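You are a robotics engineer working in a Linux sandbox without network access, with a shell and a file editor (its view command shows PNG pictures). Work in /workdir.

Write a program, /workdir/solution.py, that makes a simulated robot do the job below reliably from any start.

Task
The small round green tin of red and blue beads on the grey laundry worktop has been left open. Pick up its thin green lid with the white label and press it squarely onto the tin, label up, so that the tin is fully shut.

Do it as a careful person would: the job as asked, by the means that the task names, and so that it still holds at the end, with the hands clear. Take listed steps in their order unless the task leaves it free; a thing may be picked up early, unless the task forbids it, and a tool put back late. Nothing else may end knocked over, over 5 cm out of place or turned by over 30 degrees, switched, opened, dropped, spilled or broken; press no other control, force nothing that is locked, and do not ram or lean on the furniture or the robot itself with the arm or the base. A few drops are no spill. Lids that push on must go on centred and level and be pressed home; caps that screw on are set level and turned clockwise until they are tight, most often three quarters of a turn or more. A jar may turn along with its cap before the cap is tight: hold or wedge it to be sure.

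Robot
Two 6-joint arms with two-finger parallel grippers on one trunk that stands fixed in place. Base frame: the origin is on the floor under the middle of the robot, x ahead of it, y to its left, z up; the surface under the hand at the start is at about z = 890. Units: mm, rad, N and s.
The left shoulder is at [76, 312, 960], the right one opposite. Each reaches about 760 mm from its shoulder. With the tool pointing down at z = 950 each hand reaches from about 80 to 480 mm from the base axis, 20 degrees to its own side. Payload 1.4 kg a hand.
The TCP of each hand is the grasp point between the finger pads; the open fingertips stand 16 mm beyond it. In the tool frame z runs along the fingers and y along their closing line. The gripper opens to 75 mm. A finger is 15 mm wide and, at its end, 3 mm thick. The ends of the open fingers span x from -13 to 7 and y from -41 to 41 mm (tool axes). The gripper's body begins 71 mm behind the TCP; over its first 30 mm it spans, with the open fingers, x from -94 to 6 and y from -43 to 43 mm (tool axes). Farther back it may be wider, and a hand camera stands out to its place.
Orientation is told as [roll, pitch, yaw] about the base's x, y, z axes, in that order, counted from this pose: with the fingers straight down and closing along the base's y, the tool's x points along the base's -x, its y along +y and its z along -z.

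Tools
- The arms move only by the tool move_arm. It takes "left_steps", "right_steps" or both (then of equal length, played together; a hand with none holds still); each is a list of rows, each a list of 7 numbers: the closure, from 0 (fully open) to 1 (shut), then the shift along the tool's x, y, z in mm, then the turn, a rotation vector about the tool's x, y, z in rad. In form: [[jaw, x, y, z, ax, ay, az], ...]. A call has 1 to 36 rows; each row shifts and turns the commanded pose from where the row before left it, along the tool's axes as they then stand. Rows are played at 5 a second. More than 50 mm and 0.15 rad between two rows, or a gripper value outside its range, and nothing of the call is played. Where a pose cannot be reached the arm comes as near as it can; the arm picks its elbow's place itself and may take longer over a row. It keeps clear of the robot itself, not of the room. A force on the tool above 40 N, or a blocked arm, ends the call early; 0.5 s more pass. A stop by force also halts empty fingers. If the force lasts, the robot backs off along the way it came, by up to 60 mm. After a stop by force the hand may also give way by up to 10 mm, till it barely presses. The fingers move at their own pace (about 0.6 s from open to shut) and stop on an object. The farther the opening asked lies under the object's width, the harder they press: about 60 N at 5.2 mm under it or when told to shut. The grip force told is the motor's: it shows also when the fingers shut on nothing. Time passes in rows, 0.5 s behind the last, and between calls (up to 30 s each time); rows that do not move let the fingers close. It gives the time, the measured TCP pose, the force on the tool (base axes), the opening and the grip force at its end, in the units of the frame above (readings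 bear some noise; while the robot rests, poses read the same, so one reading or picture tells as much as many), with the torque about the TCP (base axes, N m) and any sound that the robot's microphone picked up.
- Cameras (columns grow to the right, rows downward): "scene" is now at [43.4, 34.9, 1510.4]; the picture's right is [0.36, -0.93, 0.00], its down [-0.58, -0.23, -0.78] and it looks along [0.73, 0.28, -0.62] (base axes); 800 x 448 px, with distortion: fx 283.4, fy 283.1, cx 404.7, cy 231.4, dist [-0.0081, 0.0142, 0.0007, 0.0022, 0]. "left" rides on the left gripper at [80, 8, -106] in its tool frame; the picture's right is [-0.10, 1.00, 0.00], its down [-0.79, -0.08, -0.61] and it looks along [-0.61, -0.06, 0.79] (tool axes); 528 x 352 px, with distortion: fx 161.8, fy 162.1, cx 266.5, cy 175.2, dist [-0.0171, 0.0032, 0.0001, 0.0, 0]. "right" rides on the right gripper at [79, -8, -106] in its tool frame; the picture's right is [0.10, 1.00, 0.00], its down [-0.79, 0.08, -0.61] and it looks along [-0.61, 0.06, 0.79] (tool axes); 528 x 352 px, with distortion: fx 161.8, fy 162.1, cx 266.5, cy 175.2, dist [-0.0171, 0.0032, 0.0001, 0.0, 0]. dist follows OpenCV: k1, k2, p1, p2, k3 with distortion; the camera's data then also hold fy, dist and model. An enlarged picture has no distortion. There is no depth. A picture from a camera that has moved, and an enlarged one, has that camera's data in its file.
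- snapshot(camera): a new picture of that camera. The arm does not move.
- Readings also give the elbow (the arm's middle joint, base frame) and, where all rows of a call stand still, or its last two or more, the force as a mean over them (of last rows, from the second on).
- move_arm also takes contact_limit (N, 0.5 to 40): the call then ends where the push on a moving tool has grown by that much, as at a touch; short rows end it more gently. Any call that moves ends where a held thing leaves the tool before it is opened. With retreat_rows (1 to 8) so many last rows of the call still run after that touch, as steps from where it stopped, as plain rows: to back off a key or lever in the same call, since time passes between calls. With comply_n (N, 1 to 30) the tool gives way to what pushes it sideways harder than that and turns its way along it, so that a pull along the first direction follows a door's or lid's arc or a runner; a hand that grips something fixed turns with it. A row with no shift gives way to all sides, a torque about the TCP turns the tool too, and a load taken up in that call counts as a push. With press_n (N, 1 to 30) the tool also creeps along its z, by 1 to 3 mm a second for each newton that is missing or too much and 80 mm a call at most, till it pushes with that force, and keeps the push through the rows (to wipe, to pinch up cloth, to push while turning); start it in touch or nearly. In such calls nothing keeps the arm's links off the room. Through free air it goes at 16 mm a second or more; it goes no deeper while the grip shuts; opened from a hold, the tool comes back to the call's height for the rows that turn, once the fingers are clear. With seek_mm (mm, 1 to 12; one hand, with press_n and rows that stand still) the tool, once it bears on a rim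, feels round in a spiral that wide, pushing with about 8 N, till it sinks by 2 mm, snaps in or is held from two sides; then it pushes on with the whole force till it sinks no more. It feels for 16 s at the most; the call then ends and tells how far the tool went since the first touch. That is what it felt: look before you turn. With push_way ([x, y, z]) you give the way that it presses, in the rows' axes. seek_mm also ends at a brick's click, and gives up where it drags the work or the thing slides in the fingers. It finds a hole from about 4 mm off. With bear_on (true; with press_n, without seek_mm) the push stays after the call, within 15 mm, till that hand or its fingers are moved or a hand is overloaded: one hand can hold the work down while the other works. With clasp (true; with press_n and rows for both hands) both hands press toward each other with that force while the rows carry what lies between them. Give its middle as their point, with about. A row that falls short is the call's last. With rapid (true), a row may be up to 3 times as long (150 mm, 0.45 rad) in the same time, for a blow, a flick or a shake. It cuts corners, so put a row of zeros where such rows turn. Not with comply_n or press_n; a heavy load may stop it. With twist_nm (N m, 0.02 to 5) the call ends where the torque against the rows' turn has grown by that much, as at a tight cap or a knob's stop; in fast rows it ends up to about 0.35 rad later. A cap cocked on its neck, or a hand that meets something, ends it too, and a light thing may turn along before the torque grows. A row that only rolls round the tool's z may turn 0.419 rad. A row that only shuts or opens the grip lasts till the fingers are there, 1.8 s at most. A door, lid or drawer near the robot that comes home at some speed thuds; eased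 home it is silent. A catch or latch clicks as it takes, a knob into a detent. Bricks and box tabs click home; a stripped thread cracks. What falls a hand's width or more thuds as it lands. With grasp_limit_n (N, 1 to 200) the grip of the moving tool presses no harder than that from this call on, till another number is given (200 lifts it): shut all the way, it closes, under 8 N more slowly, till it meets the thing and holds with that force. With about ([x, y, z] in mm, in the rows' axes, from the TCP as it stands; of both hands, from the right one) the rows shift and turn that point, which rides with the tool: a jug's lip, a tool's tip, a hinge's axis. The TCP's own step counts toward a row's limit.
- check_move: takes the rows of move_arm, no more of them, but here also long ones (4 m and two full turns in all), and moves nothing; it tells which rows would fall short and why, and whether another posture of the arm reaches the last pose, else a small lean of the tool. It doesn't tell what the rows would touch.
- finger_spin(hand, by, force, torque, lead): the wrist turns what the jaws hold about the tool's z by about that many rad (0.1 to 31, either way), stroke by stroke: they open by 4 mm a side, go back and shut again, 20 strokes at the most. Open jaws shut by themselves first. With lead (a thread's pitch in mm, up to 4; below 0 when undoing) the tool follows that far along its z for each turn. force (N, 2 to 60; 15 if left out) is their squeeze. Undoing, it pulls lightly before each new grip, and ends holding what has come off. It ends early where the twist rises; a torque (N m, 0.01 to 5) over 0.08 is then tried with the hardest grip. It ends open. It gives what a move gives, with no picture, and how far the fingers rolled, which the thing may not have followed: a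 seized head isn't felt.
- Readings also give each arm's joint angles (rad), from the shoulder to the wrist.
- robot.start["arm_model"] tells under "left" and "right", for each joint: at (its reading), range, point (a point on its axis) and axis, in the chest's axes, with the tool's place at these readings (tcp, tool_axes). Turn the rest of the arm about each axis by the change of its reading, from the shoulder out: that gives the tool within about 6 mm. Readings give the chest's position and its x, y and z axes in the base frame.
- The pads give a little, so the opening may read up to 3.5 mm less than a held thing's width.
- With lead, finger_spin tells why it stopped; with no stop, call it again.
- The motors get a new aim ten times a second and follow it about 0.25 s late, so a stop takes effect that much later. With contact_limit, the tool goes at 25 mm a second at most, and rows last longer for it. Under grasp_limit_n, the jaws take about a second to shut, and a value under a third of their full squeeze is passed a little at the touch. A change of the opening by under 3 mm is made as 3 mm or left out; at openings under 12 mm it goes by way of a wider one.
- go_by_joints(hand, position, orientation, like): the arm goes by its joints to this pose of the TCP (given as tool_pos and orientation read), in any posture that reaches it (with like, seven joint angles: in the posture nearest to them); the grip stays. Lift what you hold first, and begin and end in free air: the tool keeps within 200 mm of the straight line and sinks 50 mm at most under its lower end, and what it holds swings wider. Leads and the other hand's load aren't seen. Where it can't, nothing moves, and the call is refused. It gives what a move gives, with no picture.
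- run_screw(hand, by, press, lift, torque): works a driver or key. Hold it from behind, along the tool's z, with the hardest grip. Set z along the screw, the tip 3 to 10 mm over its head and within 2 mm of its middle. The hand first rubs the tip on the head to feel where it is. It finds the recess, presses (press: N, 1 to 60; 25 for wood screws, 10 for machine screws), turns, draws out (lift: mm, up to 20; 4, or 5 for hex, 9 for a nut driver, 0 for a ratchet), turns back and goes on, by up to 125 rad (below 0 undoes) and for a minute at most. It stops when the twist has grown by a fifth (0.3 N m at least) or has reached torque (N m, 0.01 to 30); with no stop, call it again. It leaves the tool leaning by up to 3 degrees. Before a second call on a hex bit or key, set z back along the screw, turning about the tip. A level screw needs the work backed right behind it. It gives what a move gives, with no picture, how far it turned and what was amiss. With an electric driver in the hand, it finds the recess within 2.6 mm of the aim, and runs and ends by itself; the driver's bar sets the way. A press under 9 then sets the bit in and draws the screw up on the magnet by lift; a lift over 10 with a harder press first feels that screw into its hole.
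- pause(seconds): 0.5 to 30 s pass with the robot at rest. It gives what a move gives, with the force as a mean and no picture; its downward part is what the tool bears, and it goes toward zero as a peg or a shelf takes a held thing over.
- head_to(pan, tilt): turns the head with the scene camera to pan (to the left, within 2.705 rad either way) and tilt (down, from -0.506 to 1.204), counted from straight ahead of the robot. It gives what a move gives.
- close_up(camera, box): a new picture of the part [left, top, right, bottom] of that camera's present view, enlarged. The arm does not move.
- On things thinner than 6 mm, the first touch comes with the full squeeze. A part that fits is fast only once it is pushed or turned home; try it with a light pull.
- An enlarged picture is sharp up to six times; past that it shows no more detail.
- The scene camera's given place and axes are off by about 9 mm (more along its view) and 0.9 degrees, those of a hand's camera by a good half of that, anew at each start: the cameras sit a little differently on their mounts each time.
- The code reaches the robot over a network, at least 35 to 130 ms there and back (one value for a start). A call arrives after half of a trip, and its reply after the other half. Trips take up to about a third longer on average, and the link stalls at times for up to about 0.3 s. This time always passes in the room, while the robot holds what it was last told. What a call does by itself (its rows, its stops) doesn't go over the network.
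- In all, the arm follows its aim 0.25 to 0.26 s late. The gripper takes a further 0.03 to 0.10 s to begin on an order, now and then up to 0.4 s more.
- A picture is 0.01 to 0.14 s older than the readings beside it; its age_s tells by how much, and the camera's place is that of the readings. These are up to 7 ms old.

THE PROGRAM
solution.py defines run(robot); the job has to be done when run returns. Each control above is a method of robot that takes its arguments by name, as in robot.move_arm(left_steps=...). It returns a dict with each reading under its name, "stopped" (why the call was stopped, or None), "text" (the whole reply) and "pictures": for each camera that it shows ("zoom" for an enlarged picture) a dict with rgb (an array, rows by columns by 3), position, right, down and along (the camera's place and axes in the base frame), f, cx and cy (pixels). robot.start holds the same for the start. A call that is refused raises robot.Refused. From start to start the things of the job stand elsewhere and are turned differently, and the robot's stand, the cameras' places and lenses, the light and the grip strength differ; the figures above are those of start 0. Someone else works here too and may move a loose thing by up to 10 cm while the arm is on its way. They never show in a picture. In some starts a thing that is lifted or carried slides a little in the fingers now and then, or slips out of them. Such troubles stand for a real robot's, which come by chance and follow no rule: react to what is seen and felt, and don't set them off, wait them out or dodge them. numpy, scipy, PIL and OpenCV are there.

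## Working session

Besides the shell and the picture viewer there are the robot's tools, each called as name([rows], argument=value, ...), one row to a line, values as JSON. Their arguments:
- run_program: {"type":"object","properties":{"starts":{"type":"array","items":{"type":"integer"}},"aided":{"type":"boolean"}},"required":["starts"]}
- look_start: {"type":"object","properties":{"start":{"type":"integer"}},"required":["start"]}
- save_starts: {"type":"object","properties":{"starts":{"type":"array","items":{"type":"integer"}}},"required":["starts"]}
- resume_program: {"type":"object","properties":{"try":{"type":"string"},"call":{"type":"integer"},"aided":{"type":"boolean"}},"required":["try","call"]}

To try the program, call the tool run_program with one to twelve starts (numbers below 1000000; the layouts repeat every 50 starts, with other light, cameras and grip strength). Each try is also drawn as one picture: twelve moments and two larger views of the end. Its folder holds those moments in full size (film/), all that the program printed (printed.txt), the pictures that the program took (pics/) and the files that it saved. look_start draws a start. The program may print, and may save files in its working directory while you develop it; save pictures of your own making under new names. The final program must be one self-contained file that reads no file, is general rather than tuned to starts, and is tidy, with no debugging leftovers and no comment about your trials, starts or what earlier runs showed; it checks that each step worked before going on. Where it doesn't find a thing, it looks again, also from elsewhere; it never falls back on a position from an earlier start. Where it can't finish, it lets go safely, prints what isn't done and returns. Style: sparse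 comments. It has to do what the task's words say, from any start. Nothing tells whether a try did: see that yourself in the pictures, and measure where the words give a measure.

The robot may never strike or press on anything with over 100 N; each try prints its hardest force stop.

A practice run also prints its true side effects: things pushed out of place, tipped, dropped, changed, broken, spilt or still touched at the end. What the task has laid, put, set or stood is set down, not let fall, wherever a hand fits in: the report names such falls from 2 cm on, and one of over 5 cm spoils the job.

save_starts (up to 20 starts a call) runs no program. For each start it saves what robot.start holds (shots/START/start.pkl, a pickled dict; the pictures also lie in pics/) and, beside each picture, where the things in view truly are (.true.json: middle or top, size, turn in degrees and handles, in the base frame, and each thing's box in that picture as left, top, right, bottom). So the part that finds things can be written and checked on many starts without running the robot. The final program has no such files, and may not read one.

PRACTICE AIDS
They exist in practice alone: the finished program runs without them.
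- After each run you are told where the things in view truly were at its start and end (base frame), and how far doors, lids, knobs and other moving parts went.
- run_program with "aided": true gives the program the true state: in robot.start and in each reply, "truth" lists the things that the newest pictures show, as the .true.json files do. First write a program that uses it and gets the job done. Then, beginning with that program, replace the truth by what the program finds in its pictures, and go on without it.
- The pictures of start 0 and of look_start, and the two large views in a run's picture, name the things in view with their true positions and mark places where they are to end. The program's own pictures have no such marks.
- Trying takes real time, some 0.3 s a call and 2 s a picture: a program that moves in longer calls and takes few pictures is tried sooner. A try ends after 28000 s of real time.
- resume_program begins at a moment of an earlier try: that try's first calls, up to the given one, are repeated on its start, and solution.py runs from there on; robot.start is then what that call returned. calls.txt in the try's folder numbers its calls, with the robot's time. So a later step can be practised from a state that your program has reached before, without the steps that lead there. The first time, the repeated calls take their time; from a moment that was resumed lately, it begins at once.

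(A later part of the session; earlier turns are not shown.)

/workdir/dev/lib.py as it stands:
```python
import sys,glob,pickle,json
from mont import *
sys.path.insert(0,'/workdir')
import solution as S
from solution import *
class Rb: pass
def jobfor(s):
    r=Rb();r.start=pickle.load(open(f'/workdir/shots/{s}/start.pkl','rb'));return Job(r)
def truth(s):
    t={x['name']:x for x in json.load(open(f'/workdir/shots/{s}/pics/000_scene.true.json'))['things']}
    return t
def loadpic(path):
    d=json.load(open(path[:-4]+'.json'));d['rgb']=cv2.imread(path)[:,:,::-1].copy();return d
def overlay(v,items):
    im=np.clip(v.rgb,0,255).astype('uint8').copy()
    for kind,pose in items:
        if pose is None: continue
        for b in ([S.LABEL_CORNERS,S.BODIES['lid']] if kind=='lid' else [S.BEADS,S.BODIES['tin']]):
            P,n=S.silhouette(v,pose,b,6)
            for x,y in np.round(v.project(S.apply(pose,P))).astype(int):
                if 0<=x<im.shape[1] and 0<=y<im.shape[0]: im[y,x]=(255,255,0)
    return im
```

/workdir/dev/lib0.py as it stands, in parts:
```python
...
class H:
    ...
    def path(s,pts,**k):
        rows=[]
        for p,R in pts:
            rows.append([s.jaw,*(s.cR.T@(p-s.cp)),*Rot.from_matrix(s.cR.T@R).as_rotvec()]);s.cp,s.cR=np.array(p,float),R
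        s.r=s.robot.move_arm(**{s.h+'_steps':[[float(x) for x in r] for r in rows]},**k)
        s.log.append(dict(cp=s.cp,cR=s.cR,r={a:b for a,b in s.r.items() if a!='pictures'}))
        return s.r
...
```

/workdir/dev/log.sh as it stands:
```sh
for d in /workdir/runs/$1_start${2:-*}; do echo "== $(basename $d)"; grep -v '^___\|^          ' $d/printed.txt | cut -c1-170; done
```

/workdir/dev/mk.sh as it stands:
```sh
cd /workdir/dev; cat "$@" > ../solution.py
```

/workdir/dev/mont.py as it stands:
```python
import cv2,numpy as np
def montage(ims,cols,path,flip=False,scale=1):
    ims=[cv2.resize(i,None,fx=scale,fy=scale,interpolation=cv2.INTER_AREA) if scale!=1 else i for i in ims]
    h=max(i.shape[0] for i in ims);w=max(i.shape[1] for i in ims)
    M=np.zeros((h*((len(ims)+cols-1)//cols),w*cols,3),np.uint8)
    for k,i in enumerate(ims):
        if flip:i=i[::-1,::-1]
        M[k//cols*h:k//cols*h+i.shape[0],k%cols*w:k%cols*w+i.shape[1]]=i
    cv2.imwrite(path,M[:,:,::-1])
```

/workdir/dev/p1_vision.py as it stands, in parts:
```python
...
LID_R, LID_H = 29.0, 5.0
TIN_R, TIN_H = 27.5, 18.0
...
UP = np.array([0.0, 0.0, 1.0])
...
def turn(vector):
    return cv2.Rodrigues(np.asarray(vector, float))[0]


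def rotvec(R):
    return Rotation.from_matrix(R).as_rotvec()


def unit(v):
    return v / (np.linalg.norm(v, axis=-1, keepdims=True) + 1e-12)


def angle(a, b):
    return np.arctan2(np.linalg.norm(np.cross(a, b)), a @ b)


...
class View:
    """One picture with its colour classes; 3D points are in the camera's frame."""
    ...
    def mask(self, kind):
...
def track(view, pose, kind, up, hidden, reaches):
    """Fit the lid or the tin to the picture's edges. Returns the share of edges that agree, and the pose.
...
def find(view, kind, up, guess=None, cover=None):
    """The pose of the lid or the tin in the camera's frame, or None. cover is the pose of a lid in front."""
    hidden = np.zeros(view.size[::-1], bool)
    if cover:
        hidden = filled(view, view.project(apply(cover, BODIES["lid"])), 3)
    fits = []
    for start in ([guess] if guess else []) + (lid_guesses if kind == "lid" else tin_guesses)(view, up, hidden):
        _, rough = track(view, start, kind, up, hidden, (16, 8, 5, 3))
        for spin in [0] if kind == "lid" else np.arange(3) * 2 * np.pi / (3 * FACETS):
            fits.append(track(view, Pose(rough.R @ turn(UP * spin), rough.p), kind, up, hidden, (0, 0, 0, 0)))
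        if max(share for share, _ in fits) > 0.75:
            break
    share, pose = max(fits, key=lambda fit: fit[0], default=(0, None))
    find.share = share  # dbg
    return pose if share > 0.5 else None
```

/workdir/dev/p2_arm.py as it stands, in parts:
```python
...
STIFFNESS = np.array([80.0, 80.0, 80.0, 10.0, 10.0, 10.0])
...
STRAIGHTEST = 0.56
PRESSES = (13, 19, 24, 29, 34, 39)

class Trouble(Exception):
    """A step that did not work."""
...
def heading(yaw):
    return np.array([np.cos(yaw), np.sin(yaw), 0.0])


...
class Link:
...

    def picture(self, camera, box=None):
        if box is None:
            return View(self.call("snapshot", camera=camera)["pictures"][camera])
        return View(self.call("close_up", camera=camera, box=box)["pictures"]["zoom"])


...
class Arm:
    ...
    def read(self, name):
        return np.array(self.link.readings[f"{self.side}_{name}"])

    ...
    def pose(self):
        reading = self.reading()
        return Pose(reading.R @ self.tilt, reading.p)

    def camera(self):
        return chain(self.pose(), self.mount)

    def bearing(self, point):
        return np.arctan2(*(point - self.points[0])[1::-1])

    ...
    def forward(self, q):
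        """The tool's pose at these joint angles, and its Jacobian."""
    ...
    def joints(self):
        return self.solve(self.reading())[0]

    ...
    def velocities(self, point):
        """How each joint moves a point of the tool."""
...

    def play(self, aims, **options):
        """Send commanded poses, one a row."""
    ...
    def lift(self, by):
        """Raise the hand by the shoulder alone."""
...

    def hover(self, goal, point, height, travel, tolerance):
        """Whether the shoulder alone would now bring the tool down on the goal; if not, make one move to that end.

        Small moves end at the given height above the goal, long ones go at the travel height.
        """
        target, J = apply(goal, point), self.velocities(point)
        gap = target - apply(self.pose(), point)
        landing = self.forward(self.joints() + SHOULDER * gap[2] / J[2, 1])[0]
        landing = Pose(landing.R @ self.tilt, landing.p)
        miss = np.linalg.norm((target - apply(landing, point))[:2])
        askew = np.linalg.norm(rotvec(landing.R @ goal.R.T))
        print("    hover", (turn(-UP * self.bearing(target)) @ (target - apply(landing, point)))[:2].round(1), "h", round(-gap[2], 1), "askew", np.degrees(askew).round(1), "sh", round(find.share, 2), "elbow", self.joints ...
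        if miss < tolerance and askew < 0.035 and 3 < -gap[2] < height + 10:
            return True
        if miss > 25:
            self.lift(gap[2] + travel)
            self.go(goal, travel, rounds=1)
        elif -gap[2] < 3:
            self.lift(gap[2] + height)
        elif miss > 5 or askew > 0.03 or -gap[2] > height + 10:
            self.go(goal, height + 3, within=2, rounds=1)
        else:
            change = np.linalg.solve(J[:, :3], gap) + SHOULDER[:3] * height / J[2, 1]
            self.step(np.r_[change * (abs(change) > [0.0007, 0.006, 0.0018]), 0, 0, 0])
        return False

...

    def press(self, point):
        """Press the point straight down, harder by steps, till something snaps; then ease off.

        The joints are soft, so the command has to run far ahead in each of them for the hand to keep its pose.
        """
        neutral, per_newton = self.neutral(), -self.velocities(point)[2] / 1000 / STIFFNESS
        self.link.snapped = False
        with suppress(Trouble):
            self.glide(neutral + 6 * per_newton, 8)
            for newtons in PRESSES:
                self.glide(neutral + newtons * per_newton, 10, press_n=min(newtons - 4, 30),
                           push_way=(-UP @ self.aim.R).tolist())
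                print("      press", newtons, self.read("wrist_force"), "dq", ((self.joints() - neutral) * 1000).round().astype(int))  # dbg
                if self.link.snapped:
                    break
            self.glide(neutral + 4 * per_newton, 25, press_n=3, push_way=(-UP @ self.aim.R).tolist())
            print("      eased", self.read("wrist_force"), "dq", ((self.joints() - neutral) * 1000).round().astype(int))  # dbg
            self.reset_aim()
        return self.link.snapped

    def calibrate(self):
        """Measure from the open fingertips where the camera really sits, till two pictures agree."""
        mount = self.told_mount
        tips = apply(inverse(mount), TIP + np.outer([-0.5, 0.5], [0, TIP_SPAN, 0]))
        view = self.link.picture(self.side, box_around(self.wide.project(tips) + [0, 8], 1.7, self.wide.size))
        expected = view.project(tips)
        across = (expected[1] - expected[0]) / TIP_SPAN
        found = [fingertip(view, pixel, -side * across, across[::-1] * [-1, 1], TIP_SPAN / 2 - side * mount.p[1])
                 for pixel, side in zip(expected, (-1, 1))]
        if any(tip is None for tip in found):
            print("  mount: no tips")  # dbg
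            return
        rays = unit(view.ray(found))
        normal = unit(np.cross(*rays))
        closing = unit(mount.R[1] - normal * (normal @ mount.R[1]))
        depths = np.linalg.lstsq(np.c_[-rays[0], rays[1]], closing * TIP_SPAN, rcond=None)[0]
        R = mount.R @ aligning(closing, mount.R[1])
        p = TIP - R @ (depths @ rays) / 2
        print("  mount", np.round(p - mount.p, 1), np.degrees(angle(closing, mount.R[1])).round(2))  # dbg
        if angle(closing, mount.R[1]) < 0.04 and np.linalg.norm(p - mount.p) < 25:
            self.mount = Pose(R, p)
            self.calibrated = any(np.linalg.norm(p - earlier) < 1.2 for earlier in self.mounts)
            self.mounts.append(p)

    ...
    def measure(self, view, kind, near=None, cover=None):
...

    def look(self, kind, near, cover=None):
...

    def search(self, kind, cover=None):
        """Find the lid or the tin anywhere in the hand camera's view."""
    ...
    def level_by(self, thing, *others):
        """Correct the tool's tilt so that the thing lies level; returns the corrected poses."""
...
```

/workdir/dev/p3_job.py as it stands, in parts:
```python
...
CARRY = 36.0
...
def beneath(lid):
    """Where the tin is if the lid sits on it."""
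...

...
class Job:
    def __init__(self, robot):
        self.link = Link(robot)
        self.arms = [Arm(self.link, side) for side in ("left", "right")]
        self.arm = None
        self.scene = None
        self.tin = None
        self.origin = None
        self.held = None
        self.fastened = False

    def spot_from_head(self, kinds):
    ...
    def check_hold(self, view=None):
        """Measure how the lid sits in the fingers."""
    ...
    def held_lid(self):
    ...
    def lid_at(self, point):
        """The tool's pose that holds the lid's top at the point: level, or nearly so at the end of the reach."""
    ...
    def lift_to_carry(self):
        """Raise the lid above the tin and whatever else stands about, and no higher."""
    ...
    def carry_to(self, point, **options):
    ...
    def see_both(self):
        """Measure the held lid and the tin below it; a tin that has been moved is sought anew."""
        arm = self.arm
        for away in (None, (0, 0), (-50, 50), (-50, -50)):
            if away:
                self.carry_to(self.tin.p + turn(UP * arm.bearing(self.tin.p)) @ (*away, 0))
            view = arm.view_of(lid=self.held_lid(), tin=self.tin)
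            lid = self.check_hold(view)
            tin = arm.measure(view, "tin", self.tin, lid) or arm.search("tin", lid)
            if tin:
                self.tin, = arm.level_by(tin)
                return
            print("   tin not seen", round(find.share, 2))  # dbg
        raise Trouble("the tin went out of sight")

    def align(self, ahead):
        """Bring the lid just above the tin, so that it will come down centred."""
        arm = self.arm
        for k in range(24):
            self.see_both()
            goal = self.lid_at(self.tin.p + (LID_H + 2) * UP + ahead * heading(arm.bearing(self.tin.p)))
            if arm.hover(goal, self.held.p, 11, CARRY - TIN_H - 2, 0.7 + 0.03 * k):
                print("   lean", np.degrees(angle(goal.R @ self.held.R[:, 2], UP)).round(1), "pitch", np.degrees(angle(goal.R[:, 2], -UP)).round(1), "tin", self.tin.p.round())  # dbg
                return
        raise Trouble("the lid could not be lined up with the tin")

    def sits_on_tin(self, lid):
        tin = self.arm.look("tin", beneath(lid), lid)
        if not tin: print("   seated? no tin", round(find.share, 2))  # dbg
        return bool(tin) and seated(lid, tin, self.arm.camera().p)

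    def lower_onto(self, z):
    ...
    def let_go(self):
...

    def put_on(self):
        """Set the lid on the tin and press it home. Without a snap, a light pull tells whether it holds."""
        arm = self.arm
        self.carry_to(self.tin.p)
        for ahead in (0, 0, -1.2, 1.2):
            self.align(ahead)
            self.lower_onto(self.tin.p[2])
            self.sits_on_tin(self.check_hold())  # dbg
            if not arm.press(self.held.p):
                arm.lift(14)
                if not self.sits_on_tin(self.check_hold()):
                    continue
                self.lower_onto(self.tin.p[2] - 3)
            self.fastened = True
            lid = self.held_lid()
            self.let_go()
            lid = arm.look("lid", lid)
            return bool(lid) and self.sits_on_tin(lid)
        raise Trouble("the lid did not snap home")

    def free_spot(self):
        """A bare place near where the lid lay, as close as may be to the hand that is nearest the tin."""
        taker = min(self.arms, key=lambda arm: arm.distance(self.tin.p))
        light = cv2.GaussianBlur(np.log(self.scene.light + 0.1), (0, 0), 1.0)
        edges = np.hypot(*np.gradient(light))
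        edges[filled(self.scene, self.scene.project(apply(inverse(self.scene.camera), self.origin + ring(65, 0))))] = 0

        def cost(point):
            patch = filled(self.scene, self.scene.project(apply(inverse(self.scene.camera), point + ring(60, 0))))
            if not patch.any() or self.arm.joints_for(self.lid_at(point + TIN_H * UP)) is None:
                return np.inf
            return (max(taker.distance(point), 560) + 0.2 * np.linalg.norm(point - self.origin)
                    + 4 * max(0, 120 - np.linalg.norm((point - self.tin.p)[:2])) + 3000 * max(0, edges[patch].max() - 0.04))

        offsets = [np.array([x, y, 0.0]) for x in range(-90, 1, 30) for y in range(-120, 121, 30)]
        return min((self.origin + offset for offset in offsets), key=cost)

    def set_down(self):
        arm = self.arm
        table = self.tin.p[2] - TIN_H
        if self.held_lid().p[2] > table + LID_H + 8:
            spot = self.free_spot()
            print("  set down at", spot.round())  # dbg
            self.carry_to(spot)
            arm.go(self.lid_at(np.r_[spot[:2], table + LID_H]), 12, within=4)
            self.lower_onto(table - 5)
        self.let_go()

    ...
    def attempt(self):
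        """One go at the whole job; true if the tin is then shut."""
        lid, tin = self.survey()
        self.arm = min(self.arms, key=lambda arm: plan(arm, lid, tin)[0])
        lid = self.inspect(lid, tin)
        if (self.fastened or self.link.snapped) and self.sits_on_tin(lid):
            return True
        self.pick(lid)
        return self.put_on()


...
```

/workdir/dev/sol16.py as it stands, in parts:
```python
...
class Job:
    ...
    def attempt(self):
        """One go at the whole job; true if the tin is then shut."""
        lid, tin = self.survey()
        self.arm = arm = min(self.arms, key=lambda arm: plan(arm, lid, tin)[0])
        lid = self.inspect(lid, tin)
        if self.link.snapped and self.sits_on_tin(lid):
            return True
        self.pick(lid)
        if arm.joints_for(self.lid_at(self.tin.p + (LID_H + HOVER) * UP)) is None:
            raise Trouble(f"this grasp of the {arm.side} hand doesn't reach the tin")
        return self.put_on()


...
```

```bash
cd /workdir/dev; ls ../runs/023_start4/pics/*.png | xargs -n1 basename | tr '\n' ' '; echo; ls ../runs/023_start6/pics/*.png | xargs -n1 basename | tr '\n' ' '; cat ../runs/023_start4/pics/039_zoom.json; cat an16.py
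```

```text
000_left.png 000_right.png 000_scene.png 002_scene.png 003_zoom.png 004_zoom.png 008_zoom.png 011_zoom.png 012_right.png 013_zoom.png 014_right.png 015_zoom.png 020_zoom.png 023_zoom.png 026_zoom.png 028_zoom.png 031_zoom.png 033_zoom.png 036_zoom.png 039_zoom.png 043_zoom.png 045_zoom.png 048_zoom.png 049_zoom.png 075_scene.png 076_zoom.png 077_zoom.png 081_right.png 082_zoom.png 083_right.png 084_zoom.png 087_right.png 088_zoom.png 089_right.png 090_zoom.png 095_zoom.png 098_zoom.png 102_zoom.png 104_zoom.png 106_zoom.png 110_zoom.png 114_zoom.png 115_zoom.png 118_zoom.png 119_zoom.png 124_zoom.png 125_right.png 128_zoom.png 130_zoom.png 131_zoom.png 133_zoom.png 137_zoom.png 138_zoom.png 147_zoom.png 148_zoom.png 149_zoom.png 150_zoom.png 153_zoom.png 154_zoom.png 156_zoom.png 157_zoom.png 159_zoom.png 160_zoom.png 163_zoom.png 165_zoom.png 167_zoom.png 
000_left.png 000_right.png 000_scene.png 002_scene.png 003_zoom.png 004_zoom.png 010_zoom.png 014_zoom.png 015_left.png 016_zoom.png 017_left.png 018_zoom.png 022_zoom.png 026_zoom.png 031_zoom.png 033_zoom.png 036_zoom.png 039_zoom.png 041_zoom.png 044_zoom.png 048_zoom.png 052_zoom.png 054_zoom.png 059_zoom.png 063_zoom.png 068_zoom.png 072_zoom.png 073_zoom.png 082_zoom.png 083_zoom.png 084_zoom.png 087_zoom.png 088_zoom.png 108_scene.png 109_zoom.png 110_zoom.png 114_left.png 115_zoom.png 116_left.png 117_zoom.png 120_zoom.png 124_zoom.png 126_zoom.png 129_zoom.png 132_zoom.png 134_zoom.png 137_zoom.png 141_zoom.png 144_zoom.png 145_zoom.png 150_zoom.png 154_zoom.png 155_zoom.png 158_zoom.png 159_zoom.png {"position": [373.4, -28.0, 948.1], "right": [-0.7189, 0.691, -0.0754], "down": [-0.0326, 0.0749, 0.9967], "along": [0.6943, 0.719, -0.0313], "f": 746.3, "cx": 298.8, "cy": 256.5, "age_s": 0.026}from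 lib import *
# track the lid through a run, print shares, and show chosen pictures
run=sys.argv[1];a,b=int(sys.argv[2]),int(sys.argv[3]);show=sys.argv[4].split(',') if len(sys.argv)>4 else []
last=None;lastw=None;ims=[];tin=None
for f in sorted(glob.glob(f'../runs/{run}/pics/*_zoom.png')):
    n=int(f[-12:-9])
    if not a<=n<=b: continue
    v=View(loadpic(f))
    if v.size[0]>600: continue
    up=v.camera.R.T@UP
    res=[]
    for g in (last and chain(inverse(v.camera),last), None if last is None else chain(inverse(v.camera),chain(Pose(v.camera.R@np.eye(3),v.camera.p),Pose(np.eye(3),np.zeros(3)))) and None):
        pass
    import solution
    d=json.load(open(f[:-4]+'.json'))
    p=find(v,'lid',up,last and chain(inverse(v.camera),last));sh=find.share
    if lastw is not None:
        # the same place relative to the hand: undo the zoom's own turn
        pass
    if p: last=chain(v.camera,p)
    t=find(v,'tin',up,tin and chain(inverse(v.camera),tin),p);st=find.share
    if t: tin=chain(v.camera,t)
    print(n,f"lid {sh:.2f} tin {st:.2f}",end='; ')
    if str(n) in show: ims+=[overlay(v,[('lid',p),('tin',t)]), np.dstack([v.mask('black')*255,v.mask('green')*255,v.mask('beads')*255]).astype('uint8')]
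if ims: montage(ims,2,'../pics/a.png',flip=True,scale=1.2)
```

```bash
cd /workdir/dev; cat > an17.py <<'E'
from lib import *
# held lid through a run: share and pose change in the camera's frame
def series(run,a,b,show=()):
    last=None;ims=[]
    for f in sorted(glob.glob(f'../runs/{run}/pics/*_zoom.png')):
        n=int(f[-12:-9])
        if not a<=n<=b: continue
        v=View(loadpic(f)); up=v.camera.R.T@UP
        if last is None:
            last=find(v,'lid',up); print(run,n,'first',round(find.share,2), last and last.p.round(1)); continue
        hid=np.zeros(v.size[::-1],bool)
        _,r=track(v,last,'lid',last.R[:,2],hid,(16,8,5,3)); s1,p1=track(v,r,'lid',last.R[:,2],hid,(0,0,0,0))
        s2,p2=track(v,last,'lid',last.R[:,2],hid,(0,0,0,0))
        d=lambda p:(np.round(p.p-last.p,1), np.degrees(rotvec(last.R.T@p.R)).round(1))
        print(n,f'{s1:.2f}',*d(p1),'|',f'{s2:.2f}',*d(p2))
        if n in show: ims+=[overlay(v,[('lid',p1)]), np.dstack([v.mask('black')*255,v.mask('green')*255,v.mask('beads')*255]).astype('uint8')]
    return ims
if __name__=='__main__':
    ims=series('023_start4',31,49,(48,))+series('023_start4',104,167,(165,))+series('023_start6',39,88,(87,))+series('023_start6',132,159,(158,))
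    montage(ims,2,'../pics/a.png',flip=True,scale=1.2)
E
python an17.py
```

```text
023_start4 31 first 0 None
023_start4 33 first 0 None
023_start4 36 first 0 None
023_start4 39 first 0.0 None
023_start4 43 first 0 None
023_start4 45 first 0 None
023_start4 48 first 0.06 None
023_start4 49 first 0 None
023_start4 104 first 0 None
023_start4 106 first 0 None
023_start4 110 first 0 None
023_start4 114 first 0 None
023_start4 115 first 0 None
023_start4 118 first 0 None
023_start4 119 first 0 None
023_start4 124 first 0 None
023_start4 128 first 0 None
023_start4 130 first 0 None
023_start4 131 first 0 None
023_start4 133 first 0 None
023_start4 137 first 0 None
023_start4 138 first 0 None
023_start4 147 first 0 None
023_start4 148 first 0 None
023_start4 149 first 0 None
023_start4 150 first 0 None
023_start4 153 first 0 None
023_start4 154 first 0 None
023_start4 156 first 0 None
023_start4 157 first 0 None
023_start4 159 first 0 None
023_start4 160 first 0 None
023_start4 163 first 0 None
023_start4 165 first 0.0 None
023_start4 167 first 0.0 None
023_start6 39 first 0.16 None
023_start6 41 first 0.11 None
023_start6 44 first 0 None
023_start6 48 first 0.25 None
023_start6 52 first 0.24 None
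023_start6 54 first 0.18 None
023_start6 59 first 0 None
023_start6 63 first 0.0 None
023_start6 68 first 0.1 None
023_start6 72 first 0 None
023_start6 73 first 0 None
023_start6 82 first 0.18 None
023_start6 83 first 0.27 None
023_start6 84 first 0.17 None
023_start6 87 first 0.0 None
023_start6 88 first 0.0 None
023_start6 132 first 0.0 None
023_start6 134 first 0.58 [  4.2  -8.9 140.9]
137 0.67 [-0.  -0.   0.4] [-0.1  0.   0.5] | 0.67 [-0.  -0.   0.4] [-0.1  0.   0.5]
141 0.58 [ 0.1 -0.   0.4] [-0.1 -0.  -0.3] | 0.59 [ 0.1 -0.1  0.6] [-0.2 -0.  -0.4]
144 0.49 [-0.1 -0.   0.1] [-0.   0.  -1.4] | 0.49 [-0.1 -0.  -0. ] [-0.   0.  -1.3]
145 0.51 [-0.1  0.   0.2] [-0.   0.  -1.2] | 0.51 [-0.1  0.   0.2] [-0.   0.  -1.3]
150 0.60 [-0.  0. -0.] [-0.   0.  -0.8] | 0.60 [-0.   0.  -0.1] [-0.   0.  -0.9]
154 0.38 [ 0.6 -1.2  5.6] [ 0.6 -0.9 -6.6] | 0.49 [-0.1 -0.   0.2] [ 0.   0.  -1.3]
155 0.60 [-0.1  0.   0.1] [-0.   0.  -0.9] | 0.61 [-0.1  0.   0.1] [-0.   0.  -0.9]
158 0.46 [-0.1  0.   0.1] [-0.1  0.1 -0.9] | 0.45 [-0.   0.  -0.1] [-0.1 -0.  -0.6]
159 0.45 [-0.5  0.2 -0.3] [ 0.   0.5 -2.6] | 0.47 [-0.1 -0.   0.3] [-0.   0.1 -1.4]
```

View /workdir/pics/a.png

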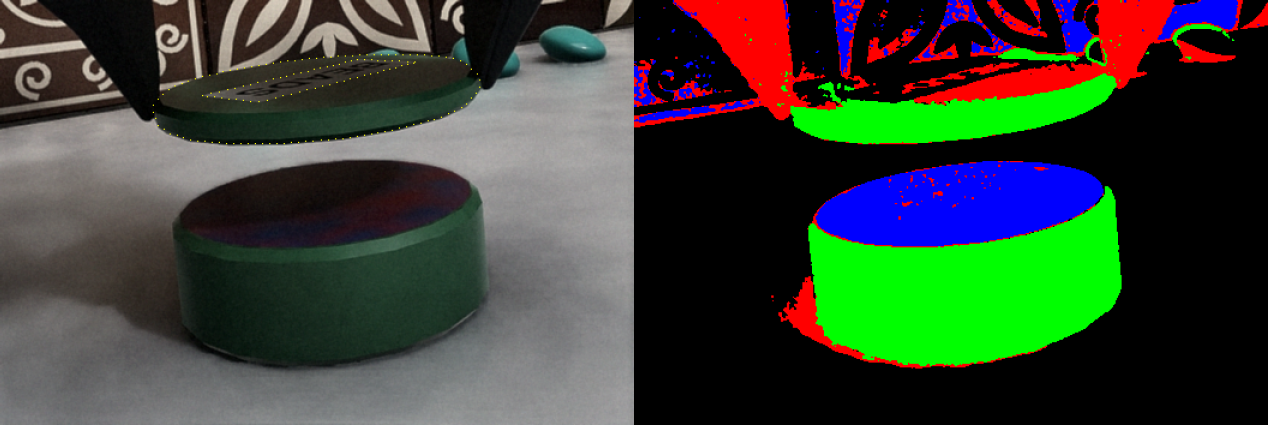

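```bash
cd /workdir/dev; cp p1_vision.py old/p1_v23.py; cp p2_arm.py old/p2_v23.py; cp p3_job.py old/p3_v23.py
python - <<'E'
import re
s=open('p1_vision.py').read()
s=s.replace('''    fits = []
    for start in ([guess] if guess else []) + (lid_guesses''','''    fits = [track(view, guess, kind, up, hidden, (0, 0, 0, 0))] if guess else []
    for start in ([guess] if guess else []) + (lid_guesses''')
s=s.replace("return pose if share > 0.5 else None","return pose if share > (0.35 if guess and kind == \"lid\" else 0.5) else None")
open('p1_vision.py','w').write(s)

s=open('p2_arm.py').read()
a=s.index('    def press(self, point):'); b=s.index('    def calibrate(self):')
s=s[:a]+'''    def press(self, point):
        """Press the point down in strokes, each harder than the last, till something snaps.

        The joints are soft, so the command has to run far ahead in each of them for the hand to keep its pose.
        A push that leans a little along the fingers spares the wrist.
        """
        neutral, J = self.neutral(), self.velocities(point) / 1000 / STIFFNESS
        rise = (1 - np.cos(np.linspace(0, np.pi, 15)[1:])) / 2
        outward = unit(self.pose().R[:, 2] * [1, 1, 0])
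        self.link.snapped = False
        for newtons in STROKES:
            for lean in np.arange(0, 0.26, 0.05):
                lead = newtons * (lean * outward - UP) @ J
                if abs(lead).max() < MOST_LAG:
                    break
            lead *= min(1, MOST_LAG / abs(lead).max())
            try:
                self.play([self.forward(neutral + s * lead)[0] for s in np.r_[rise, [1] * 4, rise[::-1], 0, 0]])
            except Trouble:
                break
            finally:  # dbg
                print("      press", newtons, "lean", round(lean, 2), "dq", ((self.joints() - neutral) * 1000).round().astype(int), self.link.snapped)  # dbg
            if self.link.snapped:
                break
        return self.link.snapped

'''+s[b:]
s=s.replace("PRESSES = (13, 19, 24, 29, 34, 39)","STROKES = (16, 23, 29, 34, 39)\nMOST_LAG = 0.37")
s=s.replace('''    def picture(self, camera, box=None):''','''    def true(self, yaw):  # dbg
        things = {t["name"]: t for t in (self.readings.get("truth") or [])}  # dbg
        at = {k: np.array(t["middle"]) for name, t in things.items() for k in ("lid", "tin") if name.endswith(k) and "middle" in t}  # dbg
        return f"TRUE tin-lid {(turn(-UP * yaw) @ (at['tin'] - at['lid'])).round(1)}" if len(at) == 2 else ""  # dbg

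    def picture(self, camera, box=None):''')
open('p2_arm.py','w').write(s)
E
python - <<'E'
import json
d=json.load(open('/workdir/shots/4/pics/000_scene.true.json'))
print(d.keys())
for t in d['things']: print(t)
E
grep -l truth /workdir/dev/*.py /workdir/dev/old/* | head; grep -h -m2 'truth' /workdir/dev/old/*.py | head
```

```text
dict_keys(['time_s', 'things'])
{'name': 'small notions tin', 'centre': [628.0, 6.0, 899.0], 'size': [56.0, 55.0, 18.0], 'yaw': 97.0, 'tilt': 0, 'foot_top_z': [890.0, 908.0], 'box': [448, 291, 474, 314]}
{'name': 'thimble', 'centre': [517.0, -200.0, 900.0], 'size': [18.0, 18.0, 21.0], 'yaw': 90.0, 'tilt': 0, 'foot_top_z': [890.0, 911.0], 'box': [560, 354, 571, 367]}
{'name': 'sock', 'centre': [547.0, 395.0, 895.0], 'corners': [[432.0, 232.0, 893.0], [511.0, 218.0, 894.0], [699.0, 513.0, 899.0], [639.0, 535.0, 895.0]], 'top_z': 903.0, 'own_corners': [[699.0, 513.0, 899.0], [497.0, 470.0, 892.0], [432.0, 232.0, 893.0], [511.0, 218.0, 894.0]], 'lies_open': 1.0, 'neck': [576.0, 438.0, 892.0], 'box': [239, 254, 354, 364]}
{'name': 'laundry capsule', 'centre': [795.0, -183.0, 898.0], 'size': [42.0, 36.0, 20.0], 'yaw': 151.0, 'tilt': 21, 'foot_top_z': [881.0, 915.0], 'box': [535, 256, 549, 270]}
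{'name': 'laundry capsule', 'centre': [793.0, -122.0, 899.0], 'size': [42.0, 36.0, 20.0], 'yaw': 131.0, 'tilt': 25, 'foot_top_z': [880.0, 918.0], 'box': [509, 254, 524, 267]}
{'name': 'washing machine program dial', 'centre': [296.0, -95.0, 776.0], 'handles': [[294.0, -95.0, 776.0]], 'moves': 'turns', 'axis': [1.0, 0.0, 0.0], 'pivot': [306.0, -95.0, 776.0], 'now': -0.0, 'shut_open': [0.0, 315.0]}
{'name': 'notions tin lid', 'centre': [470.0, 70.0, 892.0], 'size': [60.0, 58.0, 5.0], 'yaw': 90.0, 'tilt': 0, 'foot_top_z': [890.0, 895.0], 'box': [406, 346, 437, 375]}
{'name': 'laundry capsule', 'centre': [800.0, -57.0, 898.0], 'size': [42.0, 36.0, 20.0], 'yaw': 111.0, 'tilt': 24, 'foot_top_z': [878.0, 918.0], 'box': [482, 251, 498, 261]}
{'name': 'laundry capsule', 'centre': [793.0, 0.0, 899.0], 'size': [42.0, 36.0, 20.0], 'yaw': 90.0, 'tilt': 19, 'foot_top_z': [884.0, 915.0], 'box': [460, 249, 476, 261]}
/workdir/dev/an13.py
/workdir/dev/lib.py
/workdir/dev/p2_arm.py
/workdir/dev/xc.py
```

```bash
cd /workdir/dev; python - <<'E'
s=open('p2_arm.py').read()
a=s.index('    def true(self, yaw):'); b=s.index('    def picture(self, camera, box=None):')
s=s[:a]+'''    def true(self, yaw):  # dbg
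        things = self.readings.get("truth") or []  # dbg
        things = things["things"] if isinstance(things, dict) else things  # dbg
        at = {k: np.array(t["centre"]) for t in things for k in ("lid", "tin") if t["name"].endswith(k)}  # dbg
        return f"TRUE {(turn(-UP * yaw) @ (at['tin'] - at['lid'] + 11.5 * UP)).round(1)}" if len(at) == 2 else ""  # dbg

'''+s[b:]
s=s.replace('''        self.link.snapped = False
        for newtons in STROKES:''','''        for newtons in STROKES:''')
s=s.replace('''"elbow", self.joints()[2].round(2))  # dbg''','''"elbow", self.joints()[2].round(2), "gap", (turn(-UP * self.bearing(target)) @ gap).round(1), self.link.true(self.bearing(target)))  # dbg''')
open('p2_arm.py','w').write(s)

s=open('p3_job.py').read()
s=s.replace('''            tin = arm.measure(view, "tin", self.tin, lid) or arm.search("tin", lid)
            if tin:
                self.tin, = arm.level_by(tin)
                return
''','''            tin = (arm.measure(view, "tin", self.tin, lid) or arm.measure(view, "tin", beneath(lid), lid)
                   or arm.search("tin", lid))
            if tin:
                return arm.level_by(tin)[0]
''')
a=s.index('    def align(self, ahead):'); b=s.index('    def sits_on_tin(self, lid):')
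s=s[:a]+'''    def align(self, ahead):
        """Bring the lid just above the tin, so that it will come down centred, unless it is on it already."""
        arm = self.arm
        for k in range(24):
            tin = self.see_both()
            if self.link.snapped or np.linalg.norm(tin.p - beneath(self.held_lid()).p) < 3.5:
                print("   on already", (tin.p - beneath(self.held_lid()).p).round(1), self.link.true(arm.bearing(tin.p)))  # dbg
                return
            self.tin = tin
            goal = self.lid_at(tin.p + (LID_H + 2) * UP + ahead * heading(arm.bearing(tin.p)))
            if arm.hover(goal, self.held.p, 15, CARRY - TIN_H - 2, 0.9 + 0.03 * k):
                print("   lean", np.degrees(angle(goal.R @ self.held.R[:, 2], UP)).round(1), "pitch", np.degrees(angle(goal.R[:, 2], -UP)).round(1), "tin", self.tin.p.round())  # dbg
                return
        raise Trouble("the lid could not be lined up with the tin")

'''+s[b:]
a=s.index('    def put_on(self):'); b=s.index('    def free_spot(self):')
s=s[:a]+'''    def put_on(self):
        """Set the lid on the tin and press it till it snaps home; true if it is then seen to sit there."""
        arm = self.arm
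        self.carry_to(self.tin.p)
        for ahead in (0, 0, -1.2, 1.2):
            self.align(ahead)
            self.lower_onto(self.tin.p[2])
            self.sits_on_tin(self.check_hold()); print("   ", self.link.true(arm.bearing(self.tin.p)))  # dbg
            if arm.press(self.held.p):
                lid = self.held_lid()
                self.let_go()
                lid = arm.look("lid", lid)
                return bool(lid) and self.sits_on_tin(lid)
            arm.lift(15)
        raise Trouble("the lid did not snap home")

'''+s[b:]
s=s.replace('''        if self.held_lid().p[2] > table + LID_H + 8:
            spot = self.free_spot()
''','''        if self.held_lid().p[2] > table + LID_H + 8:
            self.lift_to_carry()
            if self.sits_on_tin(self.held_lid()):
                self.lower_onto(self.tin.p[2])
                return self.let_go()
            spot = self.free_spot()
''')
s=s.replace("        self.fastened = False\n","")
s=s.replace("if (self.fastened or self.link.snapped) and self.sits_on_tin(lid):","if self.link.snapped and self.sits_on_tin(lid):")
open('p3_job.py','w').write(s)
E
sh mk.sh p1_vision.py p2_arm.py p3_job.py; python -c "import sys; sys.path.insert(0,'..'); import solution"
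```

```text
(no output)
```

run_program(starts=[4,6], aided=true)

```text
start 4: the program ran to its end; ended at 186 s after 174 calls; force stops 0; side effects: none; picture: runs/026_start4/film.png
truly, at the start (base frame, mm): small notions tin middle [628.0, 6.0, 899.0], turned 97.0 degrees; thimble middle [517.0, -200.0, 900.0], turned 90.0 degrees; sock middle [547.0, 395.0, 895.0], its own corners (two of the hem, then the upper outer ends) [[699.0, 513.0, 899.0], [497.0, 470.0, 892.0], [432.0, 232.0, 893.0], [511.0, 218.0, 894.0]], the middle of its top edge [576.0, 438.0, 892.0], 100% lying open; laundry capsule middle [795.0, -183.0, 898.0], turned 151.0 degrees; laundry capsule middle [793.0, -122.0, 899.0], turned 131.0 degrees; washing machine program dial middle [296.0, -95.0, 776.0], turned to -0.0 degrees (shut 0.0, open 315.0); notions tin lid middle [470.0, 70.0, 892.0], turned 90.0 degrees; laundry capsule middle [800.0, -57.0, 898.0], turned 111.0 degrees; laundry capsule middle [793.0, 0.0, 899.0], turned 90.0 degrees
truly, at the end (base frame, mm): small notions tin middle [627.0, 5.0, 899.0], turned 96.0 degrees; thimble middle [517.0, -200.0, 900.0], turned 90.0 degrees; washing machine start button middle [304.0, -355.0, 760.0], slid to -0.0 (shut 0.0, open 2.0); washing machine power button middle [304.0, -250.0, 760.0], slid to -0.0 (shut 0.0, open 2.0); sock middle [547.0, 395.0, 895.0], its own corners (two of the hem, then the upper outer ends) [[699.0, 513.0, 899.0], [497.0, 470.0, 892.0], [432.0, 232.0, 893.0], [511.0, 218.0, 894.0]], the middle of its top edge [576.0, 438.0, 892.0], 100% lying open; washing machine program dial middle [296.0, -95.0, 776.0], turned to -0.0 degrees (shut 0.0, open 315.0)
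truly, parts that move: washing machine program dial turns from 0 (shut) to 315 (open) degrees: -0 at the start, -0 to -0 on the way, -0 at the end; washing machine power button slides from 0 (shut) to 2 (open) mm: -0 at the start, -0 to -0 on the way, -0 at the end; washing machine start button slides from 0 (shut) to 2 (open) mm: -0 at the start, -0 to -0 on the way, -0 at the end; washing machine soap drawer slides from 0 (shut) to 200 (open) mm: 0 at the start, 0 to 0 on the way, 0 at the end; washer water valve turns from 0 (shut) to 90 (open) degrees: 0 at the start, 0 to 0 on the way, 0 at the end
hover [-0.3  0.8] h 14.6 askew 0.6 sh 0.84 elbow 0.72 gap [ -1.1   0.8 -14.6] TRUE [ -4.    1.  -16.5]
   lean 0.0 pitch 48.0 tin [628.   9. 911.]
   hold tip-lid [ 3.   0.1 -4.5] n [0.8 0.2] z 916.6 sh 0.53 w 57.4 35.0
   seated? no tin 0.48
    TRUE [ 0.   0.  -1.5]
      press 16 lean 0.0 dq [-1  1  2 -1 -3  1] False
   # 172.8 heard: snap
      press 23 lean 0.0 dq [ -1  21 -44  36  -3   1] True
   seated? along 2.7 side 0.3 w 1.0 tilt 0.5 0.6
The lid has snapped home and the tin is shut.
                                                                                                                                                                                                                                                                                                                                                                                                                                                                                                                                                                                                                                                                                                                                                                                                                                                                                                                                                                                                                                                                                                                                                                                                                                                                                                                                          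                                                                                                                                                                                                                                                                                                                                                                                                                                                                                                                                                                                                                                                                                                                                      .

start 6: the program ran to its end; ended at 110 s after 94 calls; force stops 0; side effects: none; picture: runs/026_start6/film.png
truly, at the start (base frame, mm): small notions tin middle [649.0, 17.0, 899.0], turned 102.0 degrees; washing machine power button middle [354.0, -300.0, 760.0], slid to -0.0 (shut 0.0, open 2.0); washing machine start button middle [354.0, -405.0, 760.0], slid to -0.0 (shut 0.0, open 2.0); washing machine program dial middle [346.0, -145.0, 776.0], turned to -0.0 degrees (shut 0.0, open 315.0); thimble middle [567.0, -250.0, 900.0], turned 90.0 degrees; sock middle [597.0, 345.0, 895.0], its own corners (two of the hem, then the upper outer ends) [[749.0, 463.0, 899.0], [547.0, 420.0, 892.0], [482.0, 182.0, 893.0], [561.0, 168.0, 894.0]], the middle of its top edge [626.0, 388.0, 892.0], 100% lying open; washing machine soap drawer middle [437.0, 36.0, 770.0], slid to 0.0 (shut 0.0, open 200.0); notions tin lid middle [520.0, 20.0, 892.0], turned 90.0 degrees; right laundry door middle [377.0, 425.0, 476.0], turned to 0.0 degrees (shut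 0.0, open 90.0)
truly, at the end (base frame, mm): small notions tin middle [650.0, 17.0, 899.0], turned 102.0 degrees; thimble middle [567.0, -250.0, 900.0], turned 90.0 degrees; sock middle [597.0, 345.0, 895.0], its own corners (two of the hem, then the upper outer ends) [[749.0, 463.0, 899.0], [547.0, 420.0, 892.0], [482.0, 182.0, 893.0], [561.0, 168.0, 894.0]], the middle of its top edge [626.0, 388.0, 892.0], 100% lying open; washing machine power button middle [354.0, -300.0, 760.0], slid to -0.0 (shut 0.0, open 2.0); washing machine start button middle [354.0, -405.0, 760.0], slid to -0.0 (shut 0.0, open 2.0); washing machine program dial middle [346.0, -145.0, 776.0], turned to -0.0 degrees (shut 0.0, open 315.0); washing machine soap drawer middle [437.0, 36.0, 770.0], slid to 0.0 (shut 0.0, open 200.0)
truly, parts that move: washing machine power button slides from 0 (shut) to 2 (open) mm: -0 at the start, -0 to -0 on the way, -0 at the end; washing machine start button slides from 0 (shut) to 2 (open) mm: -0 at the start, -0 to -0 on the way, -0 at the end; washing machine program dial turns from 0 (shut) to 315 (open) degrees: -0 at the start, -0 to -0 on the way, -0 at the end; washing machine soap drawer slides from 0 (shut) to 200 (open) mm: 0 at the start, 0 to 0 on the way, 0 at the end; right laundry door turns from 0 (shut) to 90 (open) degrees: 0 at the start, 0 to 0 on the way, 0 at the end; washer water valve turns from 0 (shut) to 90 (open) degrees: 0 at the start, 0 to 0 on the way, 0 at the end
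pitch 45.8 tin [646.  14. 921.]
   hold tip-lid [-4.8 -0.1 -5.1] n [-0.3 -0.4] z 927.1 sh 0.63 w 57.2 32.0
   seated? along 6.5 side 0.6 w -1.2 tilt 0.5 0.57
    TRUE [ 0.   0.  -1.5]
      press 16 lean 0.0 dq [-1 -2  5 -7  0  5] False
   # 57.1 heard: snap
      press 23 lean 0.05 dq [ 1  2 -8 15  3  6] True
   seated? no tin 0.5
  scene lid [658.  26. 895.] 0.94
  scene lid [659.  27. 895.] 0.94
   seated? along -2.0 side 0.2 w 1.8 tilt 0.1 0.9
The lid has snapped home and the tin is shut.
                                                                                                                                                                                                                                                                                                                                                                                                                                                                                                                                                                                                                                                                                                                                                                                                                                                                                                                                                                                                                                                                                                                                                                                                                                                                                                                                                                                                                                                                                                                                                                                                                                                                                                                                                                                                                                                                                                                                                                              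                                                                                                  .
```

```bash
cd /workdir/dev; sh log.sh 026
```

```text
== 026_start4
  scene lid [453.  52. 895.] 0.91
  scene tin [603. -13. 908.] 0.9
  mount [-2.4  6.4  8.2] 0.23
  mount [-2.4  6.4  8.2] 0.26
  plan right [47.  0.] lid [466.  65. 903.] tin [630.   2. 910.]
    hover [17.2 -1. ] h 46.6 askew 3.5 sh 0.93 elbow 1.58 gap [ 13.3  -1.  -46.6] TRUE [  75.1 -153.    18.5]
    hover [-0.1  1.8] h 18.1 askew 0.2 sh 0.88 elbow 1.57 gap [ -2.1   1.8 -18.1] TRUE [  74.8 -153.2   18.5]
    hover [0.2 2.2] h 17.9 askew 0.2 sh 0.88 elbow 1.57 gap [ -1.8   2.2 -17.9] TRUE [  74.2 -153.5   18.5]
    hover [0.2 1.4] h 18.0 askew 0.3 sh 0.9 elbow 1.57 gap [ -1.8   1.4 -18. ] TRUE [  74.1 -153.5   18.5]
   down tip-lid [ 1.2 -0.5 -4.6] n [0.1 0. ] z 897.3 sh 0.73 w 67.0 0.0 F [-1.7 -1.8  2.3]
   down tip-lid [ 1.3 -0.5 -4.7] n [0.1 0. ] z 897.2 sh 0.70 w 67.0 0.0 F [-5.2 -5.2  1.9]
   hold tip-lid [-0.5  0.1 -4.9] n [0.  0.4] z 897.4 sh 0.61 w 57.4 32.5
   hold tip-lid [-0.5  0.1 -4.9] n [-3.7  0.6] z 931.3 sh 0.47 w 57.4 32.9
    hover [1.7 2. ] h 16.4 askew 0.6 sh 0.82 elbow 0.76 gap [  0.7   2.  -16.4] TRUE [ -1.3   1.8 -18.5]
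    hover [-0.5  2.2] h 16.5 askew 0.8 sh 0.83 elbow 0.75 gap [ -1.4   2.2 -16.5] TRUE [ -3.5   1.9 -18.5]
    hover [2.5 0.6] h 9.5 askew 0.5 sh 0.63 elbow 0.77 gap [ 1.9  0.6 -9.5] TRUE [ -0.9   0.5 -10.5]
    hover [-1.4 -0.3] h 17.7 askew 0.7 sh 0.84 elbow 0.75 gap [ -2.4  -0.3 -17.7] TRUE [ -4.9  -0.7 -19.5]
    hover [ 1.7 -0.3] h 9.0 askew 0.4 sh 0.72 elbow 0.79 gap [ 1.2 -0.3 -9. ] TRUE [ -1.4  -0.4 -10.5]
    hover [-1.   0.2] h 10.2 askew 1.2 sh 0.78 elbow 0.79 gap [ -1.6   0.2 -10.2] TRUE [ -4.5   0.1 -11.5]
   lean 0.0 pitch 46.5 tin [628.   8. 910.]
   hold tip-lid [-0.6  0.1 -4.9] n [-1.2 -0.2] z 915.4 sh 0.48 w 57.4 32.3
   seated? along 2.6 side 0.6 w -0.7 tilt 0.7 0.61
    TRUE [-5.8 -0.3 -0.5]
      press 16 lean 0.0 dq [ 0  2  5  3 -2 -2] False
      press 23 lean 0.0 dq [-1 -1 16 -7 -1 -1] False
   # 65.4 stopped in row 14 (right hand): the arm was blocked; the commanded pose is now the measured one
      press 29 lean 0.15 dq [ -2 -12  47 -42  -3  -2] False
   hold tip-lid [-4.9  1.9 -4.4] n [-1.5  0.9] z 933.4 sh 0.35 w 57.4 32.7
    hover [-13.3   3.3] h 16.1 askew 1.1 sh 0.84 elbow 0.76 gap [-14.2   3.3 -16.1] TRUE [-12.9   1.3 -18.5]
   hold tip-lid [-15.3  -1.9  -2.6] n [-1.4 -1.3] z 940.4 sh 0.42 w 57.4 32.9
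Starting over: the lid sits badly in the fingers.
   seated? along -9.0 side -3.0 w -27.9 tilt 2.0 0.78
  set down at [468.  70. 897.]
  scene lid [445.  41. 895.] 0.9
  scene tin [606. -13. 908.] 0.91
  plan right [48.  0.] lid [458.  54. 903.] tin [635.   4. 907.]
    hover [17.6  0.8] h 45.6 askew 3.8 sh 0.93 elbow 1.68 gap [ 13.7   0.8 -45.6] TRUE [  88.6 -150.    18.5]
    hover [2.3 0.1] h 21.6 askew 0.6 sh 0.87 elbow 1.68 gap [ -0.1   0.1 -21.6] TRUE [  88.8 -149.9   18.5]
    hover [2.5 0.2] h 13.0 askew 0.6 sh 0.83 elbow 1.68 gap [  0.9   0.2 -13. ] TRUE [  88.9 -149.9   18.5]
    hover [1.9 0.6] h 14.5 askew 0.7 sh 0.84 elbow 1.67 gap [  0.2   0.6 -14.5] TRUE [  88.8 -149.9   18.5]
    hover [0.6 0.6] h 16.5 askew 0.6 sh 0.85 elbow 1.67 gap [ -1.3   0.6 -16.5] TRUE [  88.7 -150.    18.5]
   down tip-lid [ 3.3 -1.1 -4.4] n [ 0.1 -0.1] z 897.2 sh 0.67 w 66.7 0.1 F [-1.1  0.   1.4]
   down tip-lid [ 3.3 -1.1 -4.4] n [ 0.  -0.1] z 897.0 sh 0.67 w 66.7 0.0 F [-0.7 -0.4  3.8]
   hold tip-lid [ 3.1  0.  -4.4] n [ 0.1 -0. ] z 896.9 sh 0.62 w 57.4 34.4
   hold tip-lid [ 2.8 -0.  -4.2] n [-3.1 -0. ] z 925.3 sh 0.53 w 57.4 34.9
    hover [-3.7  3.8] h 13.7 askew 0.5 sh 0.83 elbow 0.7 gap [ -4.5   3.9 -13.7] TRUE [ -7.    3.8 -15.5]
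    hover [-0.5  5.3] h 16.1 askew 0.5 sh 0.79 elbow 0.75 gap [ -1.4   5.3 -16.1] TRUE [ -3.8   5.5 -18.5]
    hover [-0.2  1.2] h 17.4 askew 0.2 sh 0.85 elbow 0.75 gap [ -1.1   1.2 -17.4] TRUE [ -4.    1.  -19.5]
    hover [-0.9 -1.3] h 20.1 askew 0.3 sh 0.85 elbow 0.74 gap [ -2.   -1.3 -20.1] TRUE [ -4.1  -1.2 -21.5]
    hover [ 0.2 -1.3] h 15.0 askew 0.2 sh 0.83 elbow 0.76 gap [ -0.7  -1.3 -15. ] TRUE [ -3.2  -1.7 -16.5]
    hover [-1.6 -0.3] h 22.2 askew 0.3 sh 0.83 elbow 0.73 gap [ -2.7  -0.3 -22.2] TRUE [ -5.8  -0.3 -24.5]
    hover [-1.3 -0.2] h 21.9 askew 0.4 sh 0.86 elbow 0.74 gap [ -2.4  -0.2 -21.9] TRUE [ -5.8  -0.3 -23.5]
   hold tip-lid [ 2.9 -0.1 -4.3] n [-2.1  0.3] z 938.6 sh 0.41 w 57.4 35.6
    hover [-1.8 -0.4] h 21.8 askew 0.3 sh 0.85 elbow 0.73 gap [ -2.9  -0.4 -21.8] TRUE [ -5.8  -0.3 -23.5]
    hover [-1.7 -0.6] h 21.7 askew 0.3 sh 0.87 elbow 0.73 gap [ -2.8  -0.6 -21.7] TRUE [ -4.9  -0.7 -23.5]
    hover [-1.3  0.9] h 21.0 askew 0.2 sh 0.84 elbow 0.74 gap [ -2.4   0.9 -21. ] TRUE [ -5.4   0.6 -22.5]
   hold tip-lid [ 1.2  0.6 -4.1] n [-1.6  0.5] z 933.5 sh 0.45 w 57.4 34.7
    hover [-2.3  1.3] h 16.6 askew 0.5 sh 0.83 elbow 0.75 gap [ -3.2   1.3 -16.6] TRUE [ -4.    1.  -18.5]
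   hold tip-lid [ 3.1 -0.  -4.4] n [-1.2  0.1] z 934.5 sh 0.49 w 57.4 34.8
    hover [1.5 0.7] h 17.1 askew 0.4 sh 0.82 elbow 0.74 gap [  0.6   0.7 -17.1] TRUE [ -1.8   0.9 -18.5]
    hover [-1.4  1. ] h 14.3 askew 0.4 sh 0.85 elbow 0.72 gap [ -2.2   1.  -14.3] TRUE [ -5.3   0.6 -15.5]
    hover [-0.3  0.8] h 14.6 askew 0.6 sh 0.84 elbow 0.72 gap [ -1.1   0.8 -14.6] TRUE [ -4.    1.  -16.5]
   lean 0.0 pitch 48.0 tin [628.   9. 911.]
   hold tip-lid [ 3.   0.1 -4.5] n [0.8 0.2] z 916.6 sh 0.53 w 57.4 35.0
   seated? no tin 0.48
    TRUE [ 0.   0.  -1.5]
      press 16 lean 0.0 dq [-1  1  2 -1 -3  1] False
   # 172.8 heard: snap
      press 23 lean 0.0 dq [ -1  21 -44  36  -3   1] True
   seated? along 2.7 side 0.3 w 1.0 tilt 0.5 0.6
The lid has snapped home and the tin is shut.
== 026_start6
  scene tin [639.  25. 908.] 0.9
  scene lid [508.  29. 895.] 0.91
  mount [ 3.2 -4.2  1.7] 0.58
  mount [ 3.2 -4.2  1.7] 0.57
  plan left [46.  0.] lid [509.  15. 905.] tin [639.  -0. 914.]
    hover [15.8  1.9] h 37.1 askew 3.8 sh 0.9 elbow 1.69 gap [ 13.    1.9 -37.1] TRUE [110.7  66.4  18.5]
    hover [-3.7  0.8] h 21.1 askew 0.4 sh 0.9 elbow 1.67 gap [ -5.6   0.8 -21.1] TRUE [110.8  66.1  18.5]
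    hover [0.8 0.2] h 14.5 askew 0.2 sh 0.9 elbow 1.68 gap [ -0.6   0.2 -14.5] TRUE [111.1  65.6  18.5]
   down tip-lid [-1.3  0.  -5. ] n [0.1 0.1] z 906.0 sh 0.71 w 67.0 0.1 F [-5.5  3.2  1. ]
   down tip-lid [-1.4  0.  -4.9] n [0.1 0.1] z 905.6 sh 0.74 w 67.0 0.1 F [-8.6  5.7  1.3]
   hold tip-lid [-5.1 -0.  -5. ] n [ 0.1 -0.1] z 905.9 sh 0.55 w 57.2 32.6
   hold tip-lid [-4.7 -0.  -5.2] n [-2.6 -0.2] z 933.4 sh 0.77 w 57.2 32.2
    hover [ 1.2 17.3] h 11.3 askew 1.7 sh 0.79 elbow 0.8 gap [  0.7  17.3 -11.3] TRUE [ -2.1  17.9 -13.5]
    hover [0.8 0.5] h 14.8 askew 0.4 sh 0.85 elbow 0.77 gap [  0.2   0.5 -14.8] TRUE [ -2.7   0.9 -16.5]
   lean 0.0 pitch 45.8 tin [646.  14. 921.]
   hold tip-lid [-4.8 -0.1 -5.1] n [-0.3 -0.4] z 927.1 sh 0.63 w 57.2 32.0
   seated? along 6.5 side 0.6 w -1.2 tilt 0.5 0.57
    TRUE [ 0.   0.  -1.5]
      press 16 lean 0.0 dq [-1 -2  5 -7  0  5] False
   # 57.1 heard: snap
      press 23 lean 0.05 dq [ 1  2 -8 15  3  6] True
   seated? no tin 0.5
  scene lid [658.  26. 895.] 0.94
  scene lid [659.  27. 895.] 0.94
   seated? along -2.0 side 0.2 w 1.8 tilt 0.1 0.9
The lid has snapped home and the tin is shut.
```

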